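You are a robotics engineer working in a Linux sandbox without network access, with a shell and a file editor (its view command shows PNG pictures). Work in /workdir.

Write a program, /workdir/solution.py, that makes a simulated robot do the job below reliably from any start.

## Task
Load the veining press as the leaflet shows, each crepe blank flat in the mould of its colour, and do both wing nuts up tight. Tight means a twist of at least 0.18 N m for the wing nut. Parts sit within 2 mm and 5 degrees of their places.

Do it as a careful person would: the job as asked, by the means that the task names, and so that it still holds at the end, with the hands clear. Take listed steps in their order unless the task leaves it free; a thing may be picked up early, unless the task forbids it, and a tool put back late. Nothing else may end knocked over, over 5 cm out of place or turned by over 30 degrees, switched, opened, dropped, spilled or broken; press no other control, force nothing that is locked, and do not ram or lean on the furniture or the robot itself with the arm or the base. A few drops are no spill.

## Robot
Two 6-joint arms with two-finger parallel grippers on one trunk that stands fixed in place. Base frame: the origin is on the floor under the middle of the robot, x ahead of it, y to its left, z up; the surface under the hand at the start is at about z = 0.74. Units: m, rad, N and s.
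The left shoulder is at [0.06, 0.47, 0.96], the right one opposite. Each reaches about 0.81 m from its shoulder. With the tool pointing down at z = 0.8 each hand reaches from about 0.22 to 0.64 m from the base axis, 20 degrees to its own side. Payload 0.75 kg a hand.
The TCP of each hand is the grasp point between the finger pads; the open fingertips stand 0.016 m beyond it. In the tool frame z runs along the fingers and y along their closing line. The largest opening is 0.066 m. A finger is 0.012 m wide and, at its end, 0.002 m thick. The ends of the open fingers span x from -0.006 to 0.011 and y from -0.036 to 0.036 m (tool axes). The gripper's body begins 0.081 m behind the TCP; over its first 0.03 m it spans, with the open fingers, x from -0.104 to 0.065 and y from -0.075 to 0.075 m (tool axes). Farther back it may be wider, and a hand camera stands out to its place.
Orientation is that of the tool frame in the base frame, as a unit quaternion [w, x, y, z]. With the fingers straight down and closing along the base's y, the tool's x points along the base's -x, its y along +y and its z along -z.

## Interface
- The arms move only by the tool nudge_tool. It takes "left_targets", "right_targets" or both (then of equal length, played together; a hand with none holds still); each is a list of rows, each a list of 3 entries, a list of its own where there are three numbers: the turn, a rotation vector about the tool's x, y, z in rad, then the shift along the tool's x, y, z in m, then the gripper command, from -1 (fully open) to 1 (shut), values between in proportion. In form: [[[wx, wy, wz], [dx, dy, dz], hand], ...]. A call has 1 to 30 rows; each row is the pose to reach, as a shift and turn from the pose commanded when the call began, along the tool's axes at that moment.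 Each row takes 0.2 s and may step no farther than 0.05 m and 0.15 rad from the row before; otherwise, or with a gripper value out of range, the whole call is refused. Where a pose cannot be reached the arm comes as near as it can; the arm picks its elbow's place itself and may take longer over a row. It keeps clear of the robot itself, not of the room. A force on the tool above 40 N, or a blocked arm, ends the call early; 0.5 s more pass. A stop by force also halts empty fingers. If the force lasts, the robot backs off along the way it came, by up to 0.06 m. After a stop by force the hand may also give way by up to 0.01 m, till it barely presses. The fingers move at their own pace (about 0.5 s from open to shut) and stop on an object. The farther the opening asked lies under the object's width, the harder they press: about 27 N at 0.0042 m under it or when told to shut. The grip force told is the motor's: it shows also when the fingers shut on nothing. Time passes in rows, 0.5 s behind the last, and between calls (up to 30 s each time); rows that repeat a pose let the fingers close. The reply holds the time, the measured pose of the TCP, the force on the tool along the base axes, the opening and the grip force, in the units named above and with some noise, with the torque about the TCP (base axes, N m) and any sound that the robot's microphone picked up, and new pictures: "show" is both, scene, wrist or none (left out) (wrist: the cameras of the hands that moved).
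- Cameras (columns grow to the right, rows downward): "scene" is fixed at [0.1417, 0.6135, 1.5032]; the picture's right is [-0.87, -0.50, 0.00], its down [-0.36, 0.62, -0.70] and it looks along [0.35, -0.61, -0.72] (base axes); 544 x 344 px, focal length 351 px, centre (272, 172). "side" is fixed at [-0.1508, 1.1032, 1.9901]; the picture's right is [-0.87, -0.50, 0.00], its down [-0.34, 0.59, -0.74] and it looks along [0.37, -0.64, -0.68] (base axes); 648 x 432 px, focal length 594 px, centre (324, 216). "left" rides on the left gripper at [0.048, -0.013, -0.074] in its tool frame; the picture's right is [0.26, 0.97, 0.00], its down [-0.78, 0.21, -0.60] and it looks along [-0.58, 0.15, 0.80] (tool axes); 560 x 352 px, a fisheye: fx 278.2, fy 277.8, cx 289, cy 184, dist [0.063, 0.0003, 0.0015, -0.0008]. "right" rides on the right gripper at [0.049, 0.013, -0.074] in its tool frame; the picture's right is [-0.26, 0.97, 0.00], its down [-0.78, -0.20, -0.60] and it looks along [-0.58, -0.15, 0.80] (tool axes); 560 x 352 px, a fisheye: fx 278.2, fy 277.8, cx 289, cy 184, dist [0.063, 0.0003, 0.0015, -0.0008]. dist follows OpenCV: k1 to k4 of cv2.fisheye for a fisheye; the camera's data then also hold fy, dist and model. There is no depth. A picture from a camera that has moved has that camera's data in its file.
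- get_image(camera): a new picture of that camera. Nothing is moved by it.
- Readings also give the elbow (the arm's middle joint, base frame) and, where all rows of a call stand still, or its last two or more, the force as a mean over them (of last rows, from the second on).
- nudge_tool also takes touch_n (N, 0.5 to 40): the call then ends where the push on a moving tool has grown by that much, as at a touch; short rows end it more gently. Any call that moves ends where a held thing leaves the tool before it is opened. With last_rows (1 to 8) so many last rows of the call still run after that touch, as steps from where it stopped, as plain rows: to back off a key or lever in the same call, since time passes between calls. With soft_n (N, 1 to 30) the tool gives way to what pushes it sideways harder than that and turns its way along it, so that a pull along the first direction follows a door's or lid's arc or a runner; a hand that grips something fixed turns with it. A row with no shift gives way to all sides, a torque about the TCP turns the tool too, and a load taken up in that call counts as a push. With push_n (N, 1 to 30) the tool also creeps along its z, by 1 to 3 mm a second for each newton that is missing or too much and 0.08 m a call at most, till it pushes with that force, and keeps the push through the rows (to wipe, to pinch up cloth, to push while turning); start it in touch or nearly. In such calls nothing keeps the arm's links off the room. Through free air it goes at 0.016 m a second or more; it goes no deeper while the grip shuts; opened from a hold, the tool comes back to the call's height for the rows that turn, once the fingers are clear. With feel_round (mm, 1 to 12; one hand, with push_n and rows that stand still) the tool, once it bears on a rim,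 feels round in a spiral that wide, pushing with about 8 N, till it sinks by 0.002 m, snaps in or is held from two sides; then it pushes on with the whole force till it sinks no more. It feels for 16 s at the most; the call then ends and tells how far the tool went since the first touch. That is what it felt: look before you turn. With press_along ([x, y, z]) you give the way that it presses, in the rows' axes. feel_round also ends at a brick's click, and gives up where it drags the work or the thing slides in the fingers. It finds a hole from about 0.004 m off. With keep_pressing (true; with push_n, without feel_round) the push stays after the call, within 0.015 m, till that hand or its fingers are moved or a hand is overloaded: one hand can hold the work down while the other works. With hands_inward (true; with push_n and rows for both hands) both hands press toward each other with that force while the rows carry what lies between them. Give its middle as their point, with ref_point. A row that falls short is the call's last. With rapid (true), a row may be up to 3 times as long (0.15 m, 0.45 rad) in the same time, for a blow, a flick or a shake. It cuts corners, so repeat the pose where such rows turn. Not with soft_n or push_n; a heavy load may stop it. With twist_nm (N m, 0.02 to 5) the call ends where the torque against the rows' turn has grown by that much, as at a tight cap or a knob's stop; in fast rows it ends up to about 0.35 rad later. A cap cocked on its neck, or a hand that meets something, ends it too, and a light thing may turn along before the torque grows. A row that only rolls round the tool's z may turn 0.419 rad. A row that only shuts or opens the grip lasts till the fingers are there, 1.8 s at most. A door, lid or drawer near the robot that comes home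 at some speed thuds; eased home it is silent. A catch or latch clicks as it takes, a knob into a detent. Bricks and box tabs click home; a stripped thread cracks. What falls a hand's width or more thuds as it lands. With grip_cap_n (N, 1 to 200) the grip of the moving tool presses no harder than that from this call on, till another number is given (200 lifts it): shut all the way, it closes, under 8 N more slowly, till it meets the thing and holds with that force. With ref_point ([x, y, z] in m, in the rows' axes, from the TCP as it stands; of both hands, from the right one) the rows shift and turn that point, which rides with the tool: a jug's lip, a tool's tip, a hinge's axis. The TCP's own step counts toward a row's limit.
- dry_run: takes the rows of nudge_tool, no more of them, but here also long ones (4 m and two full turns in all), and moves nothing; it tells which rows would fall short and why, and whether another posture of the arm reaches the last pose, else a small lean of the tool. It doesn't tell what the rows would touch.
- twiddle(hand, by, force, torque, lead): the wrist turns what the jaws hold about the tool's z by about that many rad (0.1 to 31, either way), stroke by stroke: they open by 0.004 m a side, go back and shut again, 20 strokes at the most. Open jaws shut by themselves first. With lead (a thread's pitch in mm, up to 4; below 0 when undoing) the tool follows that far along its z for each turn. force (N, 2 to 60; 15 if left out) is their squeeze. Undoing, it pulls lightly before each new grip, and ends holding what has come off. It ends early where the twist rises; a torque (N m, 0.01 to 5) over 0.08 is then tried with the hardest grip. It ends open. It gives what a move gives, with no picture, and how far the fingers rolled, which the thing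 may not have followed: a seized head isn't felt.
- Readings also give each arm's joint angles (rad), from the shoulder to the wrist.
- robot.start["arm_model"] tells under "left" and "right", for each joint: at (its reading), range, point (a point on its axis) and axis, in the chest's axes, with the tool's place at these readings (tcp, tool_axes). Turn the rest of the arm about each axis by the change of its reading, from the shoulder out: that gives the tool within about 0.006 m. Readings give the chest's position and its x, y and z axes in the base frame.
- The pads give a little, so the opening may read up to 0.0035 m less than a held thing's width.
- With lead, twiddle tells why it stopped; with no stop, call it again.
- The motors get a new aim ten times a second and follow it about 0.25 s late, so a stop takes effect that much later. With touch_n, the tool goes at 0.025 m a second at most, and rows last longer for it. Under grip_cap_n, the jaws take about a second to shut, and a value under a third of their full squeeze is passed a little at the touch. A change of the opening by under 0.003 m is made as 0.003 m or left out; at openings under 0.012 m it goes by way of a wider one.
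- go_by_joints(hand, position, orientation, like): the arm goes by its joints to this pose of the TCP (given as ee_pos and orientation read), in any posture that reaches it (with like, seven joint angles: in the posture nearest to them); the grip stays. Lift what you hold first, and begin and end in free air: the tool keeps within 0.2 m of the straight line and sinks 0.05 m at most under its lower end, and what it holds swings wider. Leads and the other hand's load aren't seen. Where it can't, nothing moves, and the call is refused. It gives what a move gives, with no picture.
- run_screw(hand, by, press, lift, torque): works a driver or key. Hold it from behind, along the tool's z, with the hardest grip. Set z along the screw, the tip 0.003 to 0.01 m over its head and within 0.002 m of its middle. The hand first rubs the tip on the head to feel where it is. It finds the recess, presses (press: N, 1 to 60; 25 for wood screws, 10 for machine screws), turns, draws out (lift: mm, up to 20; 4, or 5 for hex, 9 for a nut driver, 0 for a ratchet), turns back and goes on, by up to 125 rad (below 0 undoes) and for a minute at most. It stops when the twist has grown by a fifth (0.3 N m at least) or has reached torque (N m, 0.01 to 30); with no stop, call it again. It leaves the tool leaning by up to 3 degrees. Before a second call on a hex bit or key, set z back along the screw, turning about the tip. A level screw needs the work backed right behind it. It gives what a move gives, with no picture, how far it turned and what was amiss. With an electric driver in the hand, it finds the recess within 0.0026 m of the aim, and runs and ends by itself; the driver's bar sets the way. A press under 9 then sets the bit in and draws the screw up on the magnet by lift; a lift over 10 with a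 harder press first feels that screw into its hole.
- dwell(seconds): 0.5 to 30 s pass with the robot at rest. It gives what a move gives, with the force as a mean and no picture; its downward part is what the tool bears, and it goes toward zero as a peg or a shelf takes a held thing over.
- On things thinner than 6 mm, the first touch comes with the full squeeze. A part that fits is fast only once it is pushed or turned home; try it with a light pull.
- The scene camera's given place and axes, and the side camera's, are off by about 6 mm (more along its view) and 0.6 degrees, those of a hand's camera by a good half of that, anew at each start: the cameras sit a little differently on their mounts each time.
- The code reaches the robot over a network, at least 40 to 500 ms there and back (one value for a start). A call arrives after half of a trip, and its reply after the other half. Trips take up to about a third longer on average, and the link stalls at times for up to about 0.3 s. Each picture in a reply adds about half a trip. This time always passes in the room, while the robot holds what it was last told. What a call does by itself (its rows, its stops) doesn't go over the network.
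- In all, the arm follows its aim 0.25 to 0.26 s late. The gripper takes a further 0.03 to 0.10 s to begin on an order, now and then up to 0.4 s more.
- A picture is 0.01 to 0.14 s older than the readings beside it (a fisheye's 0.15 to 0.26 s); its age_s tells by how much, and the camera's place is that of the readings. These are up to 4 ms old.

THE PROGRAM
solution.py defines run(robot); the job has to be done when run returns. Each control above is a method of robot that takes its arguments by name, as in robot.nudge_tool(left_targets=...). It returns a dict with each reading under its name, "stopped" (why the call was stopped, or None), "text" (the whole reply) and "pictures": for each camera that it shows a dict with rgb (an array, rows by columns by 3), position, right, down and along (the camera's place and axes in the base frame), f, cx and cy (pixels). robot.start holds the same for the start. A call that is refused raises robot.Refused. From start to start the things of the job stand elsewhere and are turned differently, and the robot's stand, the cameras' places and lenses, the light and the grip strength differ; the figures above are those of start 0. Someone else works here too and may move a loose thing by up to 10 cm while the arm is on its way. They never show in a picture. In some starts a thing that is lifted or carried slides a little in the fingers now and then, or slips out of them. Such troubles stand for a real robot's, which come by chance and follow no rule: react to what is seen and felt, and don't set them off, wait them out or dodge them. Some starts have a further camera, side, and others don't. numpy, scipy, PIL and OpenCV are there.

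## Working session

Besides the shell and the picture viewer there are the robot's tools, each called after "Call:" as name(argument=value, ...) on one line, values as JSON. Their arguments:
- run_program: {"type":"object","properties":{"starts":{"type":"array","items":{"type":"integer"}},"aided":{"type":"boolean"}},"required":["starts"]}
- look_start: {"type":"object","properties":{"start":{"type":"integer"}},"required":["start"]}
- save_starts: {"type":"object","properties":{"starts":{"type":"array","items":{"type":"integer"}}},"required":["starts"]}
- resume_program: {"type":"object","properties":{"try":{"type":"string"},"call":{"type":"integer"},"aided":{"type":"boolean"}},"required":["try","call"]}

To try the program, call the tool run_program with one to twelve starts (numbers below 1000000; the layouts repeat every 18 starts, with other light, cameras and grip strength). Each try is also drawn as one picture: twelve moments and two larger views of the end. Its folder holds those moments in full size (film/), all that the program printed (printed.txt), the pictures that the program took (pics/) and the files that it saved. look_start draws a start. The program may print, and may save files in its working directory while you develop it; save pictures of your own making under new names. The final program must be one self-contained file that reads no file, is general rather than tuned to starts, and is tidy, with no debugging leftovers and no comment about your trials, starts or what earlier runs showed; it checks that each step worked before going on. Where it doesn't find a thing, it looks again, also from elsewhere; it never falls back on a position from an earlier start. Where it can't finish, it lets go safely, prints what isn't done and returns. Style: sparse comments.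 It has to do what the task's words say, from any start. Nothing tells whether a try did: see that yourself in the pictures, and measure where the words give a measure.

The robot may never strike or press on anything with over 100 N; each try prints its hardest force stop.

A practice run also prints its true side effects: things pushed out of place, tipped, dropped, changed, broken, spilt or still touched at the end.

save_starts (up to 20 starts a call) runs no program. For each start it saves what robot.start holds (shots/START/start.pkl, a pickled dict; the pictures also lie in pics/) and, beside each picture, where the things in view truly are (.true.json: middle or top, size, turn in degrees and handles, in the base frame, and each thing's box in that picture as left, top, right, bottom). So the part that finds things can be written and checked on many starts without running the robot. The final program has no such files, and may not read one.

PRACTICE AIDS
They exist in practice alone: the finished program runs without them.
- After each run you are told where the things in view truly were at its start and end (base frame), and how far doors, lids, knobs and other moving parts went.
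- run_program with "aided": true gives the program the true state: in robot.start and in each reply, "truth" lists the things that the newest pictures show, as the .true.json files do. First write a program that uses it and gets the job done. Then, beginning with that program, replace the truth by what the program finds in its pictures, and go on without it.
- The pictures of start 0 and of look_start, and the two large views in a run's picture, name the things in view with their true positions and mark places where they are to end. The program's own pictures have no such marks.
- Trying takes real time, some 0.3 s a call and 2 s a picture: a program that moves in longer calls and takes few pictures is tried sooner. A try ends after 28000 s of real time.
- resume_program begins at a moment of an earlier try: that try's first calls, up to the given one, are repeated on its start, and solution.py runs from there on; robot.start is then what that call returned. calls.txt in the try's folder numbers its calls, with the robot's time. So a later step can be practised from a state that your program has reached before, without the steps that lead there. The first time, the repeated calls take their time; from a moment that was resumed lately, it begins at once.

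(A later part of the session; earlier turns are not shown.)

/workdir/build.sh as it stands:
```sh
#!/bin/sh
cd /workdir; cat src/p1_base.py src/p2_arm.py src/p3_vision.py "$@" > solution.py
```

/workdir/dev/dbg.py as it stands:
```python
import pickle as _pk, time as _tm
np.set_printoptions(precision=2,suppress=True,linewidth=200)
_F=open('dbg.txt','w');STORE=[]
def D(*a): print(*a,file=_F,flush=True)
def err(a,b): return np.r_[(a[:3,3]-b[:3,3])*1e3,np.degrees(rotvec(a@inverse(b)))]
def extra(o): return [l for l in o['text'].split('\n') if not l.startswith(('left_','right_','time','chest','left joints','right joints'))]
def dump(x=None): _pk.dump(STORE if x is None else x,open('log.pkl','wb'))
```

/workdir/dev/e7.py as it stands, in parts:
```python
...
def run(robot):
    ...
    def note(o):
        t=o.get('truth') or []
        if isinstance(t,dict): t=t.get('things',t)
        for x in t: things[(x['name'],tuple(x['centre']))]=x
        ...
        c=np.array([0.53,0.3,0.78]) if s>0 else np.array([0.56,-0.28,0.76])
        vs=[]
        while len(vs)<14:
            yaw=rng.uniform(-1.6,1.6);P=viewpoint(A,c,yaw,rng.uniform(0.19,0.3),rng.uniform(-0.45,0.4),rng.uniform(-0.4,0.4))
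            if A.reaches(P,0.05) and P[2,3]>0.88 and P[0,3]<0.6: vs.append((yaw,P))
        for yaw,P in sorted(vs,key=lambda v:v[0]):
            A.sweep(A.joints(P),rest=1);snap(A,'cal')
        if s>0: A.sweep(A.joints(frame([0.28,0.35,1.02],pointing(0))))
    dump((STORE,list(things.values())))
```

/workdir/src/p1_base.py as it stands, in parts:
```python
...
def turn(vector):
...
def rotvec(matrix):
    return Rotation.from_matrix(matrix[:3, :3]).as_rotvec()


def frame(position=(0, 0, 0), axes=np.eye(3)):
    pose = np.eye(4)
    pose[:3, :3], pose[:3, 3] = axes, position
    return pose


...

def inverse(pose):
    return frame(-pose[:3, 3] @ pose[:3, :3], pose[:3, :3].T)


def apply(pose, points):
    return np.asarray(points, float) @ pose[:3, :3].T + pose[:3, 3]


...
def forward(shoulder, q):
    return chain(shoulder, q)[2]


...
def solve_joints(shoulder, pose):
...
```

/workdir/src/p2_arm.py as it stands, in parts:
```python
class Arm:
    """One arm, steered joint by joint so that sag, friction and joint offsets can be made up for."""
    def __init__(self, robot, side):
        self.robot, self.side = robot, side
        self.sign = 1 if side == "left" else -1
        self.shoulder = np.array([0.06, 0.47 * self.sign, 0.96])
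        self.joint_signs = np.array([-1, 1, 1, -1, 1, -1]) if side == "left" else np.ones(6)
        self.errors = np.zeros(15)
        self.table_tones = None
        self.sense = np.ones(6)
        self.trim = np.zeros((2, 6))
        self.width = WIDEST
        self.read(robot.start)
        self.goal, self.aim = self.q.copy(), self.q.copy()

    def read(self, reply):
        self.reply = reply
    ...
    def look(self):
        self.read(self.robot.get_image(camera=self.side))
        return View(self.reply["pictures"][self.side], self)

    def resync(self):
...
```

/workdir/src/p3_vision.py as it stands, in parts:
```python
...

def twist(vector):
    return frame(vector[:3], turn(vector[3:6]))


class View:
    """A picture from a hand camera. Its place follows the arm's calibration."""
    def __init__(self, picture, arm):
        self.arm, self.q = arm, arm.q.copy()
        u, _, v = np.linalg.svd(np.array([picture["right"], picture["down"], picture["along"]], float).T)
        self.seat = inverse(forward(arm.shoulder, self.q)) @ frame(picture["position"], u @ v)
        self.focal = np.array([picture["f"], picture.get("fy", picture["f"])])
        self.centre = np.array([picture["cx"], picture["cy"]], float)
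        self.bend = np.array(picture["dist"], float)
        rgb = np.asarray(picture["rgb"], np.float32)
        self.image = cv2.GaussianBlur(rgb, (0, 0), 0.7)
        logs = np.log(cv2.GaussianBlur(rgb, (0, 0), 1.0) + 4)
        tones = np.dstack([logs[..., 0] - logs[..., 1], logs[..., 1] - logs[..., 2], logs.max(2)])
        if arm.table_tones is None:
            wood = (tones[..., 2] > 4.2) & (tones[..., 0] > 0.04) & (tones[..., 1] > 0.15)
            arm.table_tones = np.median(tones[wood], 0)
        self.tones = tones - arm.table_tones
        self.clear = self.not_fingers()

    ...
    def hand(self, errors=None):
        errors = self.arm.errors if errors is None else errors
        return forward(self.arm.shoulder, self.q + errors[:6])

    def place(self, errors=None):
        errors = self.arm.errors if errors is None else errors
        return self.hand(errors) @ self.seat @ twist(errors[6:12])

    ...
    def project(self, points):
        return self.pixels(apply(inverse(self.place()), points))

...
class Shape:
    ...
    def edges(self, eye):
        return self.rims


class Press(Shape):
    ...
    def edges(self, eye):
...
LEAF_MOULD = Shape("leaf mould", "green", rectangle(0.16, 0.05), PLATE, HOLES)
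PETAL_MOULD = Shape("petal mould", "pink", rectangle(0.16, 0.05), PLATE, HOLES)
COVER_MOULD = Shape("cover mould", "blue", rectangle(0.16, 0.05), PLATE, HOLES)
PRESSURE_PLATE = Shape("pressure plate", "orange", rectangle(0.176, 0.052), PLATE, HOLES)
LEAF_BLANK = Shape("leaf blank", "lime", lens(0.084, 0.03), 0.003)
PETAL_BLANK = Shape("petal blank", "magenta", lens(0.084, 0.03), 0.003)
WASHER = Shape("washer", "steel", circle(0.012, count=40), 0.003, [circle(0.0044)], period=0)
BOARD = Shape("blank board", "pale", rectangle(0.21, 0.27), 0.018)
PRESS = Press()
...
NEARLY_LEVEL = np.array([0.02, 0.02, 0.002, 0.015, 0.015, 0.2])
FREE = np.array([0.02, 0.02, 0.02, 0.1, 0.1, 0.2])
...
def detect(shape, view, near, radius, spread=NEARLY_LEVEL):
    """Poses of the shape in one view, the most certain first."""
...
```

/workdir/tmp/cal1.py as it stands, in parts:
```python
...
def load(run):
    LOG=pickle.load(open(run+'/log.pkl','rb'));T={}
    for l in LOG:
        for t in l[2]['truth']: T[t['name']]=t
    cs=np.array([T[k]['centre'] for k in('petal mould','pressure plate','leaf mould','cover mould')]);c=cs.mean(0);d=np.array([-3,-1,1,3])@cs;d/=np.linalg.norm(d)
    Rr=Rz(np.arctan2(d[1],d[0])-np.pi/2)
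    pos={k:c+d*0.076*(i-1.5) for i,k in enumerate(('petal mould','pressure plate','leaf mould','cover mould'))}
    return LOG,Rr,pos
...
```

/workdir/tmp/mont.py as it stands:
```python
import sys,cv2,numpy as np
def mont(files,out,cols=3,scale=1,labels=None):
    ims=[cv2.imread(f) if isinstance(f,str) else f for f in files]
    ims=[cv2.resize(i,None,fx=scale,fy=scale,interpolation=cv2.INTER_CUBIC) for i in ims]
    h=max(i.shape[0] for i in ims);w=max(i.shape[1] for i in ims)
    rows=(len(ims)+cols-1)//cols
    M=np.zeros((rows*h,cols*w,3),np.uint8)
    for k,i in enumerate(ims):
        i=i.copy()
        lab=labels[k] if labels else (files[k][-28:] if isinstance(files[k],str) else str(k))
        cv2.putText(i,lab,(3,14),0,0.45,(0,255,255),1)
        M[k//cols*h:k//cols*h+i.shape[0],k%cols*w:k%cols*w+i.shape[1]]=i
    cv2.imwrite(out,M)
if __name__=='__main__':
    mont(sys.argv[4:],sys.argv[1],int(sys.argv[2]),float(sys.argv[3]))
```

Call:
run_program(starts=[1,4,9,12,15,16], aided=true)

```text
start 1: the program crashed; ended at 5 s after 4 calls; force stops 0; side effects: none; picture: runs/009_start1/film.png
truly, at the start (base frame, m): veining press base middle [0.534, 0.103, 0.788], turned -11.0 degrees; leaf mould middle [0.564, 0.377, 0.773], turned -86.0 degrees; wired leaf blank middle [0.682, -0.205, 0.767], turned -90.0 degrees; petal mould middle [0.412, 0.366, 0.773], turned -86.0 degrees; wired petal blank middle [0.617, -0.205, 0.767], turned -90.0 degrees; cover mould middle [0.64, 0.383, 0.773], turned -86.0 degrees; pressure plate middle [0.488, 0.371, 0.773], turned -86.0 degrees; thick washer middle [0.481, -0.145, 0.767], turned -90.0 degrees; thick washer middle [0.482, -0.265, 0.767], turned -90.0 degrees; wing nut middle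 [0.532, -0.089, 0.75], turned 25.0 degrees; wing nut middle [0.51, -0.302, 0.766], turned -11.0 degrees; blank board middle [0.582, -0.205, 0.755], turned -90.0 degrees; blue linen napkin middle [0.527, -0.51, 0.76], its own corners [[0.515, -0.512, 0.741], [0.455, -0.566, 0.741], [0.544, -0.542, 0.787], [0.643, -0.487, 0.741]], 16% lying open
truly, at the end (base frame, m): veining press base middle [0.534, 0.103, 0.788], turned -11.0 degrees; leaf mould middle [0.564, 0.377, 0.773], turned -86.0 degrees; wired leaf blank middle [0.682, -0.205, 0.767], turned -90.0 degrees; petal mould middle [0.412, 0.366, 0.773], turned -86.0 degrees; wired petal blank middle [0.617, -0.205, 0.767], turned -90.0 degrees; cover mould middle [0.64, 0.383, 0.773], turned -86.0 degrees; pressure plate middle [0.488, 0.371, 0.773], turned -86.0 degrees; thick washer middle [0.481, -0.145, 0.767], turned -90.0 degrees; thick washer middle [0.482, -0.265, 0.767], turned -90.0 degrees; wing nut middle [0.532, -0.089, 0.75], turned 25.0 degrees; wing nut middle [0.51, -0.302, 0.766], turned -11.0 degrees; mould board middle [0.526, 0.374, 0.753], turned -86.0 degrees; blank board middle [0.582, -0.205, 0.755], turned -90.0 degrees; blue linen napkin middle [0.527, -0.51, 0.76], its own corners [[0.515, -0.512, 0.741], [0.455, -0.566, 0.741], [0.544, -0.542, 0.787], [0.643, -0.487, 0.741]], 16% lying open; yellow t-shirt middle [0.568, 0.668, 0.775], its own corners (two of the hem, then the upper outer ends) [[0.628, 0.693, 0.741], [0.577, 0.646, 0.741], [0.464, 0.68, 0.742], [0.544, 0.708, 0.741]], the middle of its top edge [0.552, 0.689, 0.817], 17% lying open
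Traceback (most recent call last):
  File "solution.py", line 612, in run
    A.sweep(A.joints(P),rest=1);snap(A,'survey')
                                ~~~~^^^^^^^^^^^^
  File "solution.py", line 600, in snap
    A.read(robot.get_image(camera=A.side));note(A.reply)
    ~~~~~~^^^^^^^^^^^^^^^^^^^^^^^^^^^^^^^^
  File "solution.py", line 170, in read
    w, x, y, z = reply[self.side + "_orientation"]
                 ~~~~~^^^^^^^^^^^^^^^^^^^^^^^^^^^^
KeyError: 'left_orientation'

start 4: the program crashed; ended at 5 s after 4 calls; force stops 0; side effects: none; picture: runs/009_start4/film.png
truly, at the start (base frame, m): veining press base middle [0.576, -0.041, 0.788], turned 43.0 degrees; leaf mould middle [0.609, 0.249, 0.773], turned -92.0 degrees; wired leaf blank middle [0.68, -0.314, 0.767], turned -85.0 degrees; petal mould middle [0.457, 0.254, 0.773], turned -92.0 degrees; wired petal blank middle [0.615, -0.319, 0.767], turned -85.0 degrees; cover mould middle [0.685, 0.247, 0.773], turned -92.0 degrees; pressure plate middle [0.533, 0.252, 0.773], turned -92.0 degrees; thick washer middle [0.475, -0.27, 0.767], turned -85.0 degrees; thick washer middle [0.485, -0.389, 0.767], turned -85.0 degrees; wing nut middle [0.602, -0.202, 0.753], turned -124.0 degrees; wing nut middle [0.531, -0.348, 0.766], turned 43.0 degrees; yellow t-shirt middle [0.568, 0.568, 0.775], its own corners (two of the hem, then the upper outer ends) [[0.628, 0.593, 0.741], [0.578, 0.546, 0.741], [0.464, 0.58, 0.742], [0.544, 0.608, 0.741]], the middle of its top edge [0.553, 0.589, 0.817], 17% lying open; blank board middle [0.58, -0.322, 0.755], turned -85.0 degrees; blue linen napkin middle [0.527, -0.61, 0.76], its own corners [[0.514, -0.612, 0.741], [0.455, -0.666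, 0.741], [0.544, -0.642, 0.787], [0.643, -0.587, 0.741]], 16% lying open
truly, at the end (base frame, m): veining press base middle [0.576, -0.041, 0.788], turned 43.0 degrees; leaf mould middle [0.609, 0.249, 0.773], turned -92.0 degrees; wired leaf blank middle [0.68, -0.314, 0.767], turned -85.0 degrees; petal mould middle [0.457, 0.254, 0.773], turned -92.0 degrees; wired petal blank middle [0.615, -0.319, 0.767], turned -85.0 degrees; cover mould middle [0.685, 0.247, 0.773], turned -92.0 degrees; pressure plate middle [0.533, 0.252, 0.773], turned -92.0 degrees; thick washer middle [0.475, -0.27, 0.767], turned -85.0 degrees; thick washer middle [0.485, -0.389, 0.767], turned -85.0 degrees; wing nut middle [0.602, -0.202, 0.753], turned -124.0 degrees; wing nut middle [0.531, -0.348, 0.766], turned 43.0 degrees; mould board middle [0.571, 0.251, 0.753], turned -92.0 degrees; blank board middle [0.58, -0.322, 0.755], turned -85.0 degrees; yellow t-shirt middle [0.568, 0.568, 0.775], its own corners (two of the hem, then the upper outer ends) [[0.628, 0.593, 0.741], [0.578, 0.546, 0.741], [0.464, 0.58, 0.742], [0.544, 0.608, 0.741]], the middle of its top edge [0.553, 0.589, 0.817], 17% lying open; blue linen napkin middle [0.527, -0.61, 0.76], its own corners [[0.514, -0.612, 0.741], [0.455, -0.666, 0.741], [0.544, -0.642, 0.787], [0.643, -0.587, 0.741]], 16% lying open
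Traceback (most recent call last):
  File "solution.py", line 612, in run
    A.sweep(A.joints(P),rest=1);snap(A,'survey')
                                ~~~~^^^^^^^^^^^^
  File "solution.py", line 600, in snap
    A.read(robot.get_image(camera=A.side));note(A.reply)
    ~~~~~~^^^^^^^^^^^^^^^^^^^^^^^^^^^^^^^^
  File "solution.py", line 170, in read
    w, x, y, z = reply[self.side + "_orientation"]
                 ~~~~~^^^^^^^^^^^^^^^^^^^^^^^^^^^^
KeyError: 'left_orientation'

start 9: the program crashed; ended at 4 s after 4 calls; force stops 0; side effects: none; picture: runs/009_start9/film.png
truly, at the start (base frame, m): veining press base middle [0.526, 0.013, 0.788], turned -151.0 degrees; leaf mould middle [0.56, 0.256, 0.773], turned -96.0 degrees; wired leaf blank middle [0.678, -0.264, 0.767], turned -92.0 degrees; petal mould middle [0.409, 0.273, 0.773], turned -96.0 degrees; wired petal blank middle [0.613, -0.262, 0.767], turned -92.0 degrees; cover mould middle [0.636, 0.248, 0.773], turned -96.0 degrees; pressure plate middle [0.485, 0.264, 0.773], turned -96.0 degrees; thick washer middle [0.48, -0.198, 0.767], turned -92.0 degrees; thick washer middle [0.476, -0.318, 0.767], turned -92.0 degrees; wing nut middle [0.679, -0.136, 0.747], turned -23.0 degrees; wing nut middle [0.556, -0.337, 0.766], turned -55.0 degrees; blank board middle [0.578, -0.261, 0.755], turned -92.0 degrees; mould board middle [0.523, 0.26, 0.753], turned -96.0 degrees; blue linen napkin middle [0.527, -0.56, 0.76], its own corners [[0.514, -0.562, 0.741], [0.455, -0.616, 0.741], [0.544, -0.592, 0.787], [0.643, -0.537, 0.741]], 16% lying open
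truly, at the end (base frame, m): veining press base middle [0.526, 0.013, 0.788], turned -151.0 degrees; leaf mould middle [0.56, 0.256, 0.773], turned -96.0 degrees; wired leaf blank middle [0.678, -0.264, 0.767], turned -92.0 degrees; petal mould middle [0.409, 0.273, 0.773], turned -96.0 degrees; wired petal blank middle [0.613, -0.262, 0.767], turned -92.0 degrees; cover mould middle [0.636, 0.248, 0.773], turned -96.0 degrees; pressure plate middle [0.485, 0.264, 0.773], turned -96.0 degrees; thick washer middle [0.48, -0.198, 0.767], turned -92.0 degrees; thick washer middle [0.476, -0.318, 0.767], turned -92.0 degrees; wing nut middle [0.679, -0.136, 0.747], turned -23.0 degrees; wing nut middle [0.556, -0.337, 0.766], turned -55.0 degrees; mould board middle [0.523, 0.26, 0.753], turned -96.0 degrees; blank board middle [0.578, -0.261, 0.755], turned -92.0 degrees; blue linen napkin middle [0.527, -0.56, 0.76], its own corners [[0.514, -0.562, 0.741], [0.455, -0.616, 0.741], [0.544, -0.592, 0.787], [0.643, -0.537, 0.741]], 16% lying open; yellow t-shirt middle [0.568, 0.618, 0.775], its own corners (two of the hem, then the upper outer ends) [[0.628, 0.643, 0.741], [0.578, 0.596, 0.741], [0.464, 0.63, 0.742], [0.544, 0.658, 0.741]], the middle of its top edge [0.553, 0.639, 0.817], 17% lying open
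Traceback (most recent call last):
  File "solution.py", line 612, in run
    A.sweep(A.joints(P),rest=1);snap(A,'survey')
                                ~~~~^^^^^^^^^^^^
  File "solution.py", line 600, in snap
    A.read(robot.get_image(camera=A.side));note(A.reply)
    ~~~~~~^^^^^^^^^^^^^^^^^^^^^^^^^^^^^^^^
  File "solution.py", line 170, in read
    w, x, y, z = reply[self.side + "_orientation"]
                 ~~~~~^^^^^^^^^^^^^^^^^^^^^^^^^^^^
KeyError: 'left_orientation'

start 12: the program crashed; ended at 6 s after 4 calls; force stops 0; side effects: none; picture: runs/009_start12/film.png
truly, at the start (base frame, m): veining press base middle [0.602, -0.088, 0.788], turned 11.0 degrees; leaf mould middle [0.556, 0.261, 0.773], turned -117.0 degrees; wired leaf blank middle [0.681, -0.296, 0.767], turned -89.0 degrees; petal mould middle [0.42, 0.329, 0.773], turned -117.0 degrees; wired petal blank middle [0.616, -0.297, 0.767], turned -89.0 degrees; cover mould middle [0.624, 0.227, 0.773], turned -117.0 degrees; pressure plate middle [0.488, 0.295, 0.773], turned -117.0 degrees; thick washer middle [0.48, -0.238, 0.767], turned -89.0 degrees; thick washer middle [0.482, -0.358, 0.767], turned -89.0 degrees; wing nut middle [0.575, -0.22, 0.766], turned 158.0 degrees; wing nut middle [0.542, -0.318, 0.766], turned -102.0 degrees; mould board middle [0.522, 0.278, 0.753], turned -117.0 degrees; blank board middle [0.581, -0.297, 0.755], turned -89.0 degrees; blue linen napkin middle [0.527, -0.61, 0.76], its own corners [[0.514, -0.612, 0.741], [0.455, -0.666, 0.741], [0.544, -0.642, 0.787], [0.643, -0.587, 0.741]], 16% lying open
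truly, at the end (base frame, m): veining press base middle [0.602, -0.088, 0.788], turned 11.0 degrees; leaf mould middle [0.556, 0.261, 0.773], turned -117.0 degrees; wired leaf blank middle [0.681, -0.296, 0.767], turned -89.0 degrees; petal mould middle [0.42, 0.329, 0.773], turned -117.0 degrees; wired petal blank middle [0.616, -0.297, 0.767], turned -89.0 degrees; cover mould middle [0.624, 0.227, 0.773], turned -117.0 degrees; pressure plate middle [0.488, 0.295, 0.773], turned -117.0 degrees; thick washer middle [0.48, -0.238, 0.767], turned -89.0 degrees; thick washer middle [0.482, -0.358, 0.767], turned -89.0 degrees; wing nut middle [0.575, -0.22, 0.766], turned 158.0 degrees; wing nut middle [0.542, -0.318, 0.766], turned -102.0 degrees; mould board middle [0.522, 0.278, 0.753], turned -117.0 degrees; blank board middle [0.581, -0.297, 0.755], turned -89.0 degrees; yellow t-shirt middle [0.568, 0.568, 0.775], its own corners (two of the hem, then the upper outer ends) [[0.628, 0.593, 0.741], [0.578, 0.546, 0.741], [0.464, 0.58, 0.742], [0.544, 0.608, 0.741]], the middle of its top edge [0.553, 0.589, 0.817], 17% lying open; blue linen napkin middle [0.527, -0.61, 0.76], its own corners [[0.514, -0.612, 0.741], [0.455, -0.666, 0.741], [0.544, -0.642, 0.787], [0.643, -0.587, 0.741]], 16% lying open
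Traceback (most recent call last):
  File "solution.py", line 612, in run
    A.sweep(A.joints(P),rest=1);snap(A,'survey')
                                ~~~~^^^^^^^^^^^^
  File "solution.py", line 600, in snap
    A.read(robot.get_image(camera=A.side));note(A.reply)
    ~~~~~~^^^^^^^^^^^^^^^^^^^^^^^^^^^^^^^^
  File "solution.py", line 170, in read
    w, x, y, z = reply[self.side + "_orientation"]
                 ~~~~~^^^^^^^^^^^^^^^^^^^^^^^^^^^^
KeyError: 'left_orientation'

start 15: the program crashed; ended at 4 s after 4 calls; force stops 0; side effects: none; picture: runs/009_start15/film.png
truly, at the start (base frame, m): veining press base middle [0.572, 0.102, 0.788], turned 16.0 degrees; leaf mould middle [0.56, 0.353, 0.773], turned -71.0 degrees; wired leaf blank middle [0.685, -0.195, 0.767], turned -87.0 degrees; petal mould middle [0.417, 0.302, 0.773], turned -71.0 degrees; wired petal blank middle [0.62, -0.198, 0.767], turned -87.0 degrees; cover mould middle [0.632, 0.378, 0.773], turned -71.0 degrees; pressure plate middle [0.489, 0.328, 0.773], turned -71.0 degrees; thick washer middle [0.483, -0.145, 0.767], turned -87.0 degrees; thick washer middle [0.488, -0.265, 0.767], turned -87.0 degrees; wing nut middle [0.538, -0.315, 0.752], turned -166.0 degrees; wing nut middle [0.539, -0.238, 0.766], turned -163.0 degrees; blank board middle [0.585, -0.2, 0.755], turned -87.0 degrees; mould board middle [0.525, 0.34, 0.753], turned -71.0 degrees; blue linen napkin middle [0.527, -0.51, 0.76], its own corners [[0.514, -0.512, 0.741], [0.455, -0.566, 0.741], [0.544, -0.542, 0.787], [0.643, -0.487, 0.741]], 16% lying open
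truly, at the end (base frame, m): veining press base middle [0.572, 0.102, 0.788], turned 16.0 degrees; leaf mould middle [0.56, 0.353, 0.773], turned -71.0 degrees; wired leaf blank middle [0.685, -0.195, 0.767], turned -87.0 degrees; petal mould middle [0.417, 0.302, 0.773], turned -71.0 degrees; wired petal blank middle [0.62, -0.198, 0.767], turned -87.0 degrees; cover mould middle [0.632, 0.378, 0.773], turned -71.0 degrees; pressure plate middle [0.489, 0.328, 0.773], turned -71.0 degrees; thick washer middle [0.483, -0.145, 0.767], turned -87.0 degrees; thick washer middle [0.488, -0.265, 0.767], turned -87.0 degrees; wing nut middle [0.538, -0.315, 0.752], turned -166.0 degrees; wing nut middle [0.539, -0.238, 0.766], turned -163.0 degrees; mould board middle [0.525, 0.34, 0.753], turned -71.0 degrees; blank board middle [0.585, -0.2, 0.755], turned -87.0 degrees; blue linen napkin middle [0.527, -0.51, 0.76], its own corners [[0.514, -0.512, 0.741], [0.455, -0.566, 0.741], [0.544, -0.542, 0.787], [0.643, -0.487, 0.741]], 16% lying open
Traceback (most recent call last):
  File "solution.py", line 612, in run
    A.sweep(A.joints(P),rest=1);snap(A,'survey')
                                ~~~~^^^^^^^^^^^^
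  File "solution.py", line 600, in snap
    A.read(robot.get_image(camera=A.side));note(A.reply)
    ~~~~~~^^^^^^^^^^^^^^^^^^^^^^^^^^^^^^^^
  File "solution.py", line 170, in read
    w, x, y, z = reply[self.side + "_orientation"]
                 ~~~~~^^^^^^^^^^^^^^^^^^^^^^^^^^^^
KeyError: 'left_orientation'

start 16: the program crashed; ended at 5 s after 4 calls; force stops 0; side effects: none; picture: runs/009_start16/film.png
truly, at the start (base frame, m): veining press base middle [0.582, 0.131, 0.788], turned 10.0 degrees; leaf mould middle [0.572, 0.391, 0.773], turned -80.0 degrees; wired leaf blank middle [0.675, -0.262, 0.767], turned -100.0 degrees; petal mould middle [0.422, 0.364, 0.773], turned -80.0 degrees; wired petal blank middle [0.611, -0.251, 0.767], turned -100.0 degrees; cover mould middle [0.647, 0.404, 0.773], turned -80.0 degrees; pressure plate middle [0.497, 0.377, 0.773], turned -80.0 degrees; thick washer middle [0.488, -0.17, 0.767], turned -100.0 degrees; thick washer middle [0.468, -0.288, 0.767], turned -100.0 degrees; wing nut middle [0.605, -0.131, 0.751], turned 48.0 degrees; wing nut middle [0.452, -0.328, 0.766], turned 155.0 degrees; blank board middle [0.576, -0.246, 0.755], turned -100.0 degrees; blue linen napkin middle [0.527, -0.51, 0.76], its own corners [[0.514, -0.512, 0.741], [0.455, -0.566, 0.741], [0.544, -0.542, 0.787], [0.643, -0.487, 0.741]], 16% lying open
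truly, at the end (base frame, m): veining press base middle [0.582, 0.131, 0.788], turned 10.0 degrees; leaf mould middle [0.572, 0.391, 0.773], turned -80.0 degrees; wired leaf blank middle [0.675, -0.262, 0.767], turned -100.0 degrees; petal mould middle [0.422, 0.364, 0.773], turned -80.0 degrees; wired petal blank middle [0.611, -0.251, 0.767], turned -100.0 degrees; cover mould middle [0.647, 0.404, 0.773], turned -80.0 degrees; pressure plate middle [0.497, 0.377, 0.773], turned -80.0 degrees; thick washer middle [0.488, -0.17, 0.767], turned -100.0 degrees; thick washer middle [0.468, -0.288, 0.767], turned -100.0 degrees; wing nut middle [0.605, -0.131, 0.751], turned 48.0 degrees; wing nut middle [0.452, -0.328, 0.766], turned 155.0 degrees; mould board middle [0.535, 0.384, 0.753], turned -80.0 degrees; blank board middle [0.576, -0.246, 0.755], turned -100.0 degrees; blue linen napkin middle [0.527, -0.51, 0.76], its own corners [[0.514, -0.512, 0.741], [0.455, -0.566, 0.741], [0.544, -0.542, 0.787], [0.643, -0.487, 0.741]], 16% lying open
Traceback (most recent call last):
  File "solution.py", line 612, in run
    A.sweep(A.joints(P),rest=1);snap(A,'survey')
                                ~~~~^^^^^^^^^^^^
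  File "solution.py", line 600, in snap
    A.read(robot.get_image(camera=A.side));note(A.reply)
    ~~~~~~^^^^^^^^^^^^^^^^^^^^^^^^^^^^^^^^
  File "solution.py", line 170, in read
    w, x, y, z = reply[self.side + "_orientation"]
                 ~~~~~^^^^^^^^^^^^^^^^^^^^^^^^^^^^
KeyError: 'left_orientation'
```

```bash
cd /workdir && python3 - <<'E'
s=open('/workdir/src/p3_vision.py').read()
s=s.replace("""        self.arm, self.q = arm, arm.q.copy()
        u, _, v = np.linalg.svd(np.array([picture["right"], picture["down"], picture["along"]], float).T)
        self.seat = inverse(forward(arm.shoulder, self.q)) @ frame(picture["position"], u @ v)
""","""        self.arm = arm
        self.q = solve_joints(arm.shoulder, camera_of(picture) @ inverse(arm.seat))
""")
s=s.replace("self.hand(errors) @ self.seat @","self.hand(errors) @ self.arm.seat @")
s=s.replace("""def twist(vector):
    return frame(vector[:3], turn(vector[3:6]))
""","""def camera_of(picture):
    u, _, v = np.linalg.svd(np.array([picture["right"], picture["down"], picture["along"]], float).T)
    return frame(picture["position"], u @ v)
""")
open('/workdir/src/p3_vision.py','w').write(s)
s=open('/workdir/src/p1_base.py').read()
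s=s.replace("""def inverse(pose):""","""def twist(vector):
    return frame(vector[:3], turn(vector[3:6]))


def inverse(pose):""")
open('/workdir/src/p1_base.py','w').write(s)
s=open('/workdir/src/p2_arm.py').read()
s=s.replace("""        self.read(self.robot.get_image(camera=self.side))
        return View(self.reply["pictures"][self.side], self)
""","""        return View(self.robot.get_image(camera=self.side)["pictures"][self.side], self)
""")
s=s.replace("""        self.goal, self.aim = self.q.copy(), self.q.copy()
""","""        self.goal, self.aim = self.q.copy(), self.q.copy()
        self.seat = inverse(self.pose) @ camera_of(robot.start["pictures"][side])
""")
open('/workdir/src/p2_arm.py','w').write(s)
s=open('/workdir/dev/e7.py').read()
s=s.replace("""A.read(robot.get_image(camera=A.side));note(A.reply)
        STORE.append((tag,A.side,A.q.copy(),A.reply['pictures'][A.side]))""","""o=robot.get_image(camera=A.side);note(o)
        STORE.append((tag,A.side,A.q.copy(),o['pictures'][A.side]))""").replace("dump((STORE,","dump((dict(robot.start),STORE,")
open('/workdir/dev/e7.py','w').write(s)
E
./build.sh dev/dbg.py dev/e7.py
```

```text
(no output)
```

Call:
run_program(starts=[12], aided=true)

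```text
start 12: the program ran to its end; ended at 95 s after 67 calls; force stops 0; side effects: none; picture: runs/010_start12/film.png
truly, at the start (base frame, m): veining press base middle [0.602, -0.088, 0.788], turned 11.0 degrees; leaf mould middle [0.556, 0.261, 0.773], turned -117.0 degrees; wired leaf blank middle [0.681, -0.296, 0.767], turned -89.0 degrees; petal mould middle [0.42, 0.329, 0.773], turned -117.0 degrees; wired petal blank middle [0.616, -0.297, 0.767], turned -89.0 degrees; cover mould middle [0.624, 0.227, 0.773], turned -117.0 degrees; pressure plate middle [0.488, 0.295, 0.773], turned -117.0 degrees; thick washer middle [0.48, -0.238, 0.767], turned -89.0 degrees; thick washer middle [0.482, -0.358, 0.767], turned -89.0 degrees; wing nut middle [0.575, -0.22, 0.766], turned 158.0 degrees; wing nut middle [0.542, -0.318, 0.766], turned -102.0 degrees; mould board middle [0.522, 0.278, 0.753], turned -117.0 degrees; blank board middle [0.581, -0.297, 0.755], turned -89.0 degrees; blue linen napkin middle [0.527, -0.61, 0.76], its own corners [[0.514, -0.612, 0.741], [0.455, -0.666, 0.741], [0.544, -0.642, 0.787], [0.643, -0.587, 0.741]], 16% lying open
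truly, at the end (base frame, m): veining press base middle [0.602, -0.088, 0.788], turned 11.0 degrees; leaf mould middle [0.556, 0.261, 0.773], turned -117.0 degrees; wired leaf blank middle [0.681, -0.296, 0.767], turned -89.0 degrees; petal mould middle [0.42, 0.329, 0.773], turned -117.0 degrees; wired petal blank middle [0.616, -0.297, 0.767], turned -89.0 degrees; cover mould middle [0.624, 0.227, 0.773], turned -117.0 degrees; pressure plate middle [0.488, 0.295, 0.773], turned -117.0 degrees; thick washer middle [0.48, -0.238, 0.767], turned -89.0 degrees; thick washer middle [0.482, -0.358, 0.767], turned -89.0 degrees; wing nut middle [0.575, -0.22, 0.766], turned 158.0 degrees; wing nut middle [0.542, -0.318, 0.766], turned -102.0 degrees; blank board middle [0.581, -0.297, 0.755], turned -89.0 degrees; blue linen napkin middle [0.527, -0.61, 0.76], its own corners [[0.514, -0.612, 0.741], [0.455, -0.666, 0.741], [0.544, -0.642, 0.787], [0.643, -0.587, 0.741]], 16% lying open; mould board middle [0.522, 0.278, 0.753], turned -117.0 degrees; yellow t-shirt middle [0.568, 0.568, 0.775], its own corners (two of the hem, then the upper outer ends) [[0.628, 0.593, 0.741], [0.578, 0.546, 0.741], [0.464, 0.58, 0.742], [0.544, 0.608, 0.741]], the middle of its top edge [0.553, 0.589, 0.817], 17% lying open
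```

Call:
run_program(starts=[4,9,15,16], aided=true)

```text
start 4: the program ran to its end; ended at 70 s after 67 calls; force stops 0; side effects: none; picture: runs/011_start4/film.png
truly, at the start (base frame, m): veining press base middle [0.576, -0.041, 0.788], turned 43.0 degrees; leaf mould middle [0.609, 0.249, 0.773], turned -92.0 degrees; wired leaf blank middle [0.68, -0.314, 0.767], turned -85.0 degrees; petal mould middle [0.457, 0.254, 0.773], turned -92.0 degrees; wired petal blank middle [0.615, -0.319, 0.767], turned -85.0 degrees; cover mould middle [0.685, 0.247, 0.773], turned -92.0 degrees; pressure plate middle [0.533, 0.252, 0.773], turned -92.0 degrees; thick washer middle [0.475, -0.27, 0.767], turned -85.0 degrees; thick washer middle [0.485, -0.389, 0.767], turned -85.0 degrees; wing nut middle [0.602, -0.202, 0.753], turned -124.0 degrees; wing nut middle [0.531, -0.348, 0.766], turned 43.0 degrees; yellow t-shirt middle [0.568, 0.568, 0.775], its own corners (two of the hem, then the upper outer ends) [[0.628, 0.593, 0.741], [0.578, 0.546, 0.741], [0.464, 0.58, 0.742], [0.544, 0.608, 0.741]], the middle of its top edge [0.553, 0.589, 0.817], 17% lying open; blank board middle [0.58, -0.322, 0.755], turned -85.0 degrees; blue linen napkin middle [0.527, -0.61, 0.76], its own corners [[0.514, -0.612, 0.741], [0.455, -0.666, 0.741], [0.544, -0.642, 0.787], [0.643, -0.587, 0.741]], 16% lying open
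truly, at the end (base frame, m): veining press base middle [0.576, -0.041, 0.788], turned 43.0 degrees; leaf mould middle [0.609, 0.249, 0.773], turned -92.0 degrees; wired leaf blank middle [0.68, -0.314, 0.767], turned -85.0 degrees; petal mould middle [0.457, 0.254, 0.773], turned -92.0 degrees; wired petal blank middle [0.615, -0.319, 0.767], turned -85.0 degrees; cover mould middle [0.685, 0.247, 0.773], turned -92.0 degrees; pressure plate middle [0.533, 0.252, 0.773], turned -92.0 degrees; thick washer middle [0.475, -0.27, 0.767], turned -85.0 degrees; thick washer middle [0.485, -0.389, 0.767], turned -85.0 degrees; wing nut middle [0.602, -0.202, 0.753], turned -124.0 degrees; wing nut middle [0.531, -0.348, 0.766], turned 43.0 degrees; blank board middle [0.58, -0.322, 0.755], turned -85.0 degrees; blue linen napkin middle [0.527, -0.61, 0.76], its own corners [[0.514, -0.612, 0.741], [0.455, -0.666, 0.741], [0.544, -0.642, 0.787], [0.643, -0.587, 0.741]], 16% lying open; veining press leaflet middle [0.845, -0.021, 0.873], turned -92.0 degrees; mould board middle [0.571, 0.251, 0.753], turned -92.0 degrees; yellow t-shirt middle [0.568, 0.568, 0.775], its own corners (two of the hem, then the upper outer ends) [[0.628, 0.593, 0.741], [0.578, 0.546, 0.741], [0.464, 0.58, 0.742], [0.544, 0.608, 0.741]], the middle of its top edge [0.553, 0.589, 0.817], 17% lying open

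start 9: the program ran to its end; ended at 70 s after 67 calls; force stops 0; side effects: none; picture: runs/011_start9/film.png
truly, at the start (base frame, m): veining press base middle [0.526, 0.013, 0.788], turned -151.0 degrees; leaf mould middle [0.56, 0.256, 0.773], turned -96.0 degrees; wired leaf blank middle [0.678, -0.264, 0.767], turned -92.0 degrees; petal mould middle [0.409, 0.273, 0.773], turned -96.0 degrees; wired petal blank middle [0.613, -0.262, 0.767], turned -92.0 degrees; cover mould middle [0.636, 0.248, 0.773], turned -96.0 degrees; pressure plate middle [0.485, 0.264, 0.773], turned -96.0 degrees; thick washer middle [0.48, -0.198, 0.767], turned -92.0 degrees; thick washer middle [0.476, -0.318, 0.767], turned -92.0 degrees; wing nut middle [0.679, -0.136, 0.747], turned -23.0 degrees; wing nut middle [0.556, -0.337, 0.766], turned -55.0 degrees; blank board middle [0.578, -0.261, 0.755], turned -92.0 degrees; mould board middle [0.523, 0.26, 0.753], turned -96.0 degrees; blue linen napkin middle [0.527, -0.56, 0.76], its own corners [[0.514, -0.562, 0.741], [0.455, -0.616, 0.741], [0.544, -0.592, 0.787], [0.643, -0.537, 0.741]], 16% lying open
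truly, at the end (base frame, m): veining press base middle [0.526, 0.013, 0.788], turned -151.0 degrees; leaf mould middle [0.56, 0.256, 0.773], turned -96.0 degrees; wired leaf blank middle [0.678, -0.264, 0.767], turned -92.0 degrees; petal mould middle [0.409, 0.273, 0.773], turned -96.0 degrees; wired petal blank middle [0.613, -0.262, 0.767], turned -92.0 degrees; cover mould middle [0.636, 0.248, 0.773], turned -96.0 degrees; pressure plate middle [0.485, 0.264, 0.773], turned -96.0 degrees; thick washer middle [0.48, -0.198, 0.767], turned -92.0 degrees; thick washer middle [0.476, -0.318, 0.767], turned -92.0 degrees; wing nut middle [0.679, -0.136, 0.747], turned -23.0 degrees; wing nut middle [0.556, -0.337, 0.766], turned -55.0 degrees; blank board middle [0.578, -0.261, 0.755], turned -92.0 degrees; blue linen napkin middle [0.527, -0.56, 0.76], its own corners [[0.514, -0.562, 0.741], [0.455, -0.616, 0.741], [0.544, -0.592, 0.787], [0.643, -0.537, 0.741]], 16% lying open; mould board middle [0.523, 0.26, 0.753], turned -96.0 degrees; veining press leaflet middle [0.841, -0.025, 0.873], turned -90.0 degrees

start 15: the program ran to its end; ended at 70 s after 67 calls; force stops 0; side effects: none; picture: runs/011_start15/film.png
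truly, at the start (base frame, m): veining press base middle [0.572, 0.102, 0.788], turned 16.0 degrees; leaf mould middle [0.56, 0.353, 0.773], turned -71.0 degrees; wired leaf blank middle [0.685, -0.195, 0.767], turned -87.0 degrees; petal mould middle [0.417, 0.302, 0.773], turned -71.0 degrees; wired petal blank middle [0.62, -0.198, 0.767], turned -87.0 degrees; cover mould middle [0.632, 0.378, 0.773], turned -71.0 degrees; pressure plate middle [0.489, 0.328, 0.773], turned -71.0 degrees; thick washer middle [0.483, -0.145, 0.767], turned -87.0 degrees; thick washer middle [0.488, -0.265, 0.767], turned -87.0 degrees; wing nut middle [0.538, -0.315, 0.752], turned -166.0 degrees; wing nut middle [0.539, -0.238, 0.766], turned -163.0 degrees; blank board middle [0.585, -0.2, 0.755], turned -87.0 degrees; mould board middle [0.525, 0.34, 0.753], turned -71.0 degrees; blue linen napkin middle [0.527, -0.51, 0.76], its own corners [[0.514, -0.512, 0.741], [0.455, -0.566, 0.741], [0.544, -0.542, 0.787], [0.643, -0.487, 0.741]], 16% lying open
truly, at the end (base frame, m): veining press base middle [0.572, 0.102, 0.788], turned 16.0 degrees; leaf mould middle [0.56, 0.353, 0.773], turned -71.0 degrees; wired leaf blank middle [0.685, -0.195, 0.767], turned -87.0 degrees; petal mould middle [0.417, 0.302, 0.773], turned -71.0 degrees; wired petal blank middle [0.62, -0.198, 0.767], turned -87.0 degrees; cover mould middle [0.632, 0.378, 0.773], turned -71.0 degrees; pressure plate middle [0.489, 0.328, 0.773], turned -71.0 degrees; thick washer middle [0.483, -0.145, 0.767], turned -87.0 degrees; thick washer middle [0.488, -0.265, 0.767], turned -87.0 degrees; wing nut middle [0.538, -0.315, 0.752], turned -166.0 degrees; wing nut middle [0.539, -0.238, 0.766],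 turned -163.0 degrees; blank board middle [0.585, -0.2, 0.755], turned -87.0 degrees; blue linen napkin middle [0.527, -0.51, 0.76], its own corners [[0.514, -0.512, 0.741], [0.455, -0.566, 0.741], [0.544, -0.542, 0.787], [0.643, -0.487, 0.741]], 16% lying open; mould board middle [0.525, 0.34, 0.753], turned -71.0 degrees

start 16: the program ran to its end; ended at 76 s after 67 calls; force stops 0; side effects: none; picture: runs/011_start16/film.png
truly, at the start (base frame, m): veining press base middle [0.582, 0.131, 0.788], turned 10.0 degrees; leaf mould middle [0.572, 0.391, 0.773], turned -80.0 degrees; wired leaf blank middle [0.675, -0.262, 0.767], turned -100.0 degrees; petal mould middle [0.422, 0.364, 0.773], turned -80.0 degrees; wired petal blank middle [0.611, -0.251, 0.767], turned -100.0 degrees; cover mould middle [0.647, 0.404, 0.773], turned -80.0 degrees; pressure plate middle [0.497, 0.377, 0.773], turned -80.0 degrees; thick washer middle [0.488, -0.17, 0.767], turned -100.0 degrees; thick washer middle [0.468, -0.288, 0.767], turned -100.0 degrees; wing nut middle [0.605, -0.131, 0.751], turned 48.0 degrees; wing nut middle [0.452, -0.328, 0.766], turned 155.0 degrees; blank board middle [0.576, -0.246, 0.755], turned -100.0 degrees; blue linen napkin middle [0.527, -0.51, 0.76], its own corners [[0.514, -0.512, 0.741], [0.455, -0.566, 0.741], [0.544, -0.542, 0.787], [0.643, -0.487, 0.741]], 16% lying open
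truly, at the end (base frame, m): veining press base middle [0.582, 0.131, 0.788], turned 10.0 degrees; leaf mould middle [0.572, 0.391, 0.773], turned -80.0 degrees; wired leaf blank middle [0.675, -0.262, 0.767], turned -100.0 degrees; petal mould middle [0.422, 0.364, 0.773], turned -80.0 degrees; wired petal blank middle [0.611, -0.251, 0.767], turned -100.0 degrees; cover mould middle [0.647, 0.404, 0.773], turned -80.0 degrees; pressure plate middle [0.497, 0.377, 0.773], turned -80.0 degrees; thick washer middle [0.488, -0.17, 0.767], turned -100.0 degrees; thick washer middle [0.468, -0.288, 0.767], turned -100.0 degrees; wing nut middle [0.605, -0.131, 0.751], turned 48.0 degrees; wing nut middle [0.452, -0.328, 0.766], turned 155.0 degrees; blank board middle [0.576, -0.246, 0.755], turned -100.0 degrees; blue linen napkin middle [0.527, -0.51, 0.76], its own corners [[0.514, -0.512, 0.741], [0.455, -0.566, 0.741], [0.544, -0.542, 0.787], [0.643, -0.487, 0.741]], 16% lying open; mould board middle [0.535, 0.384, 0.753], turned -80.0 degrees
```

```bash
cd /workdir && cat > tmp/off.py <<'E'
import pickle,sys,time,glob
sys.path.insert(0,'/workdir/tmp')
from mont import mont
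for f in sorted(glob.glob('/workdir/src/p[0-4]*.py')): exec(compile(open(f).read(),f,'exec'))
np.set_printoptions(precision=2,suppress=True,linewidth=200)
def err(a,b): return np.r_[(a[:3,3]-b[:3,3])*1e3,np.degrees(rotvec(a@inverse(b)))]
class R:
    def __init__(s,start): s.start=start
def draw(view,items=(),sc=1,mask=False):
    im=np.clip(view.image[...,::-1],0,255).astype(np.uint8)
    if mask: im[view.clear<0.5]=(80,0,80)
    im=cv2.resize(im,None,fx=sc,fy=sc,interpolation=cv2.INTER_CUBIC)
    for shape,pose in items:
        E=shape.edges(apply(inverse(pose),view.place()[:3,3]))
        for u in view.project(apply(pose,E[:,:3])):
            x,y=np.round((u+.5)*sc-.5).astype(int)
            if 0<=x<im.shape[1] and 0<=y<im.shape[0]: im[y,x]=(0,0,255) if shape.colour not in('magenta',) else (255,255,0)
    return im
E
cat > tmp/t1.py <<'E'
exec(open('/workdir/tmp/off.py').read())
start,S,things=pickle.load(open(sys.argv[1]+'/log.pkl','rb'))
arms={s:Arm(R(start),s) for s in('left','right')}
ims=[]
for tag,side,q,pic in S:
    v=View(pic,arms[side]);items=[];t=time.time();o=f'{tag} {side} dq {np.abs(v.q-q).max()*1e3:.1f}'
    L=[(LEAF_MOULD,.766),(PETAL_MOULD,.766),(COVER_MOULD,.766),(PRESSURE_PLATE,.766),(PRESS,.74)] if side=='left' else [(BOARD,.74),(LEAF_BLANK,.766),(PETAL_BLANK,.766),(WASHER,.766),(PRESS,.74)]
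    for sh,z in L:
        near=np.array([0.55,0.0 if sh is PRESS else 0.3*arms[side].sign,z])
        ps=detect(sh,v,near,0.2,FREE if sh.length>0.1 else NEARLY_LEVEL)
        o+=f' | {sh.name} {len(ps)}'
        items+=[(sh,p) for p in ps]
    print(o,round(time.time()-t,1))
    ims.append(draw(v,items,1,True))
mont(ims[:6]+ims[16:22],'tmp/m2.png',3)
E
python3 tmp/t1.py runs/010_start12
```

```text
survey left dq 1.3 | leaf mould 3 | petal mould 3 | cover mould 3 | pressure plate 0 | press base 0 0.5
survey left dq 0.8 | leaf mould 3 | petal mould 0 | cover mould 3 | pressure plate 0 | press base 1 0.5
cal left dq 1.3 | leaf mould 3 | petal mould 2 | cover mould 3 | pressure plate 0 | press base 1 0.5
cal left dq 1.4 | leaf mould 2 | petal mould 0 | cover mould 3 | pressure plate 1 | press base 0 0.4
cal left dq 1.4 | leaf mould 3 | petal mould 0 | cover mould 3 | pressure plate 1 | press base 0 0.4
cal left dq 2.7 | leaf mould 3 | petal mould 0 | cover mould 3 | pressure plate 2 | press base 0 0.4
cal left dq 1.7 | leaf mould 3 | petal mould 1 | cover mould 1 | pressure plate 2 | press base 0 0.4
cal left dq 5.3 | leaf mould 3 | petal mould 3 | cover mould 3 | pressure plate 0 | press base 0 0.5
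cal left dq 1.9 | leaf mould 3 | petal mould 3 | cover mould 3 | pressure plate 0 | press base 0 0.5
cal left dq 1.8 | leaf mould 3 | petal mould 2 | cover mould 3 | pressure plate 0 | press base 0 0.5
cal left dq 1.4 | leaf mould 3 | petal mould 2 | cover mould 2 | pressure plate 1 | press base 0 0.5
cal left dq 2.2 | leaf mould 3 | petal mould 3 | cover mould 3 | pressure plate 3 | press base 0 0.5
cal left dq 3.5 | leaf mould 3 | petal mould 3 | cover mould 2 | pressure plate 3 | press base 0 0.5
cal left dq 1.7 | leaf mould 3 | petal mould 3 | cover mould 3 | pressure plate 0 | press base 0 0.5
cal left dq 8.4 | leaf mould 3 | petal mould 3 | cover mould 3 | pressure plate 0 | press base 0 0.5
cal left dq 1.8 | leaf mould 3 | petal mould 3 | cover mould 2 | pressure plate 0 | press base 0 0.5
survey right dq 0.7 | blank board 1 | leaf blank 2 | petal blank 2 | washer 2 | press base 0 0.6
survey right dq 14.2 | blank board 1 | leaf blank 2 | petal blank 2 | washer 0 | press base 2 0.6
cal right dq 4.0 | blank board 1 | leaf blank 0 | petal blank 1 | washer 1 | press base 0 0.5
cal right dq 5.6 | blank board 1 | leaf blank 1 | petal blank 1 | washer 2 | press base 0 0.5
cal right dq 3.5 | blank board 1 | leaf blank 2 | petal blank 3 | washer 1 | press base 0 0.6
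cal right dq 2.3 | blank board 1 | leaf blank 2 | petal blank 3 | washer 2 | press base 0 0.6
cal right dq 1.7 | blank board 1 | leaf blank 3 | petal blank 3 | washer 1 | press base 0 0.6
cal right dq 1.3 | blank board 1 | leaf blank 3 | petal blank 3 | washer 1 | press base 0 0.6
cal right dq 2.4 | blank board 1 | leaf blank 2 | petal blank 1 | washer 1 | press base 2 0.6
cal right dq 1.2 | blank board 1 | leaf blank 2 | petal blank 3 | washer 1 | press base 0 0.6
cal right dq 2.3 | blank board 1 | leaf blank 3 | petal blank 2 | washer 2 | press base 0 0.6
cal right dq 4.3 | blank board 1 | leaf blank 2 | petal blank 2 | washer 2 | press base 0 0.6
cal right dq 3.1 | blank board 1 | leaf blank 3 | petal blank 1 | washer 1 | press base 0 0.5
cal right dq 9.4 | blank board 1 | leaf blank 1 | petal blank 2 | washer 1 | press base 1 0.6
cal right dq 21.7 | blank board 1 | leaf blank 3 | petal blank 3 | washer 1 | press base 1 0.6
cal right dq 11.9 | blank board 1 | leaf blank 3 | petal blank 2 | washer 0 | press base 1 0.6
```

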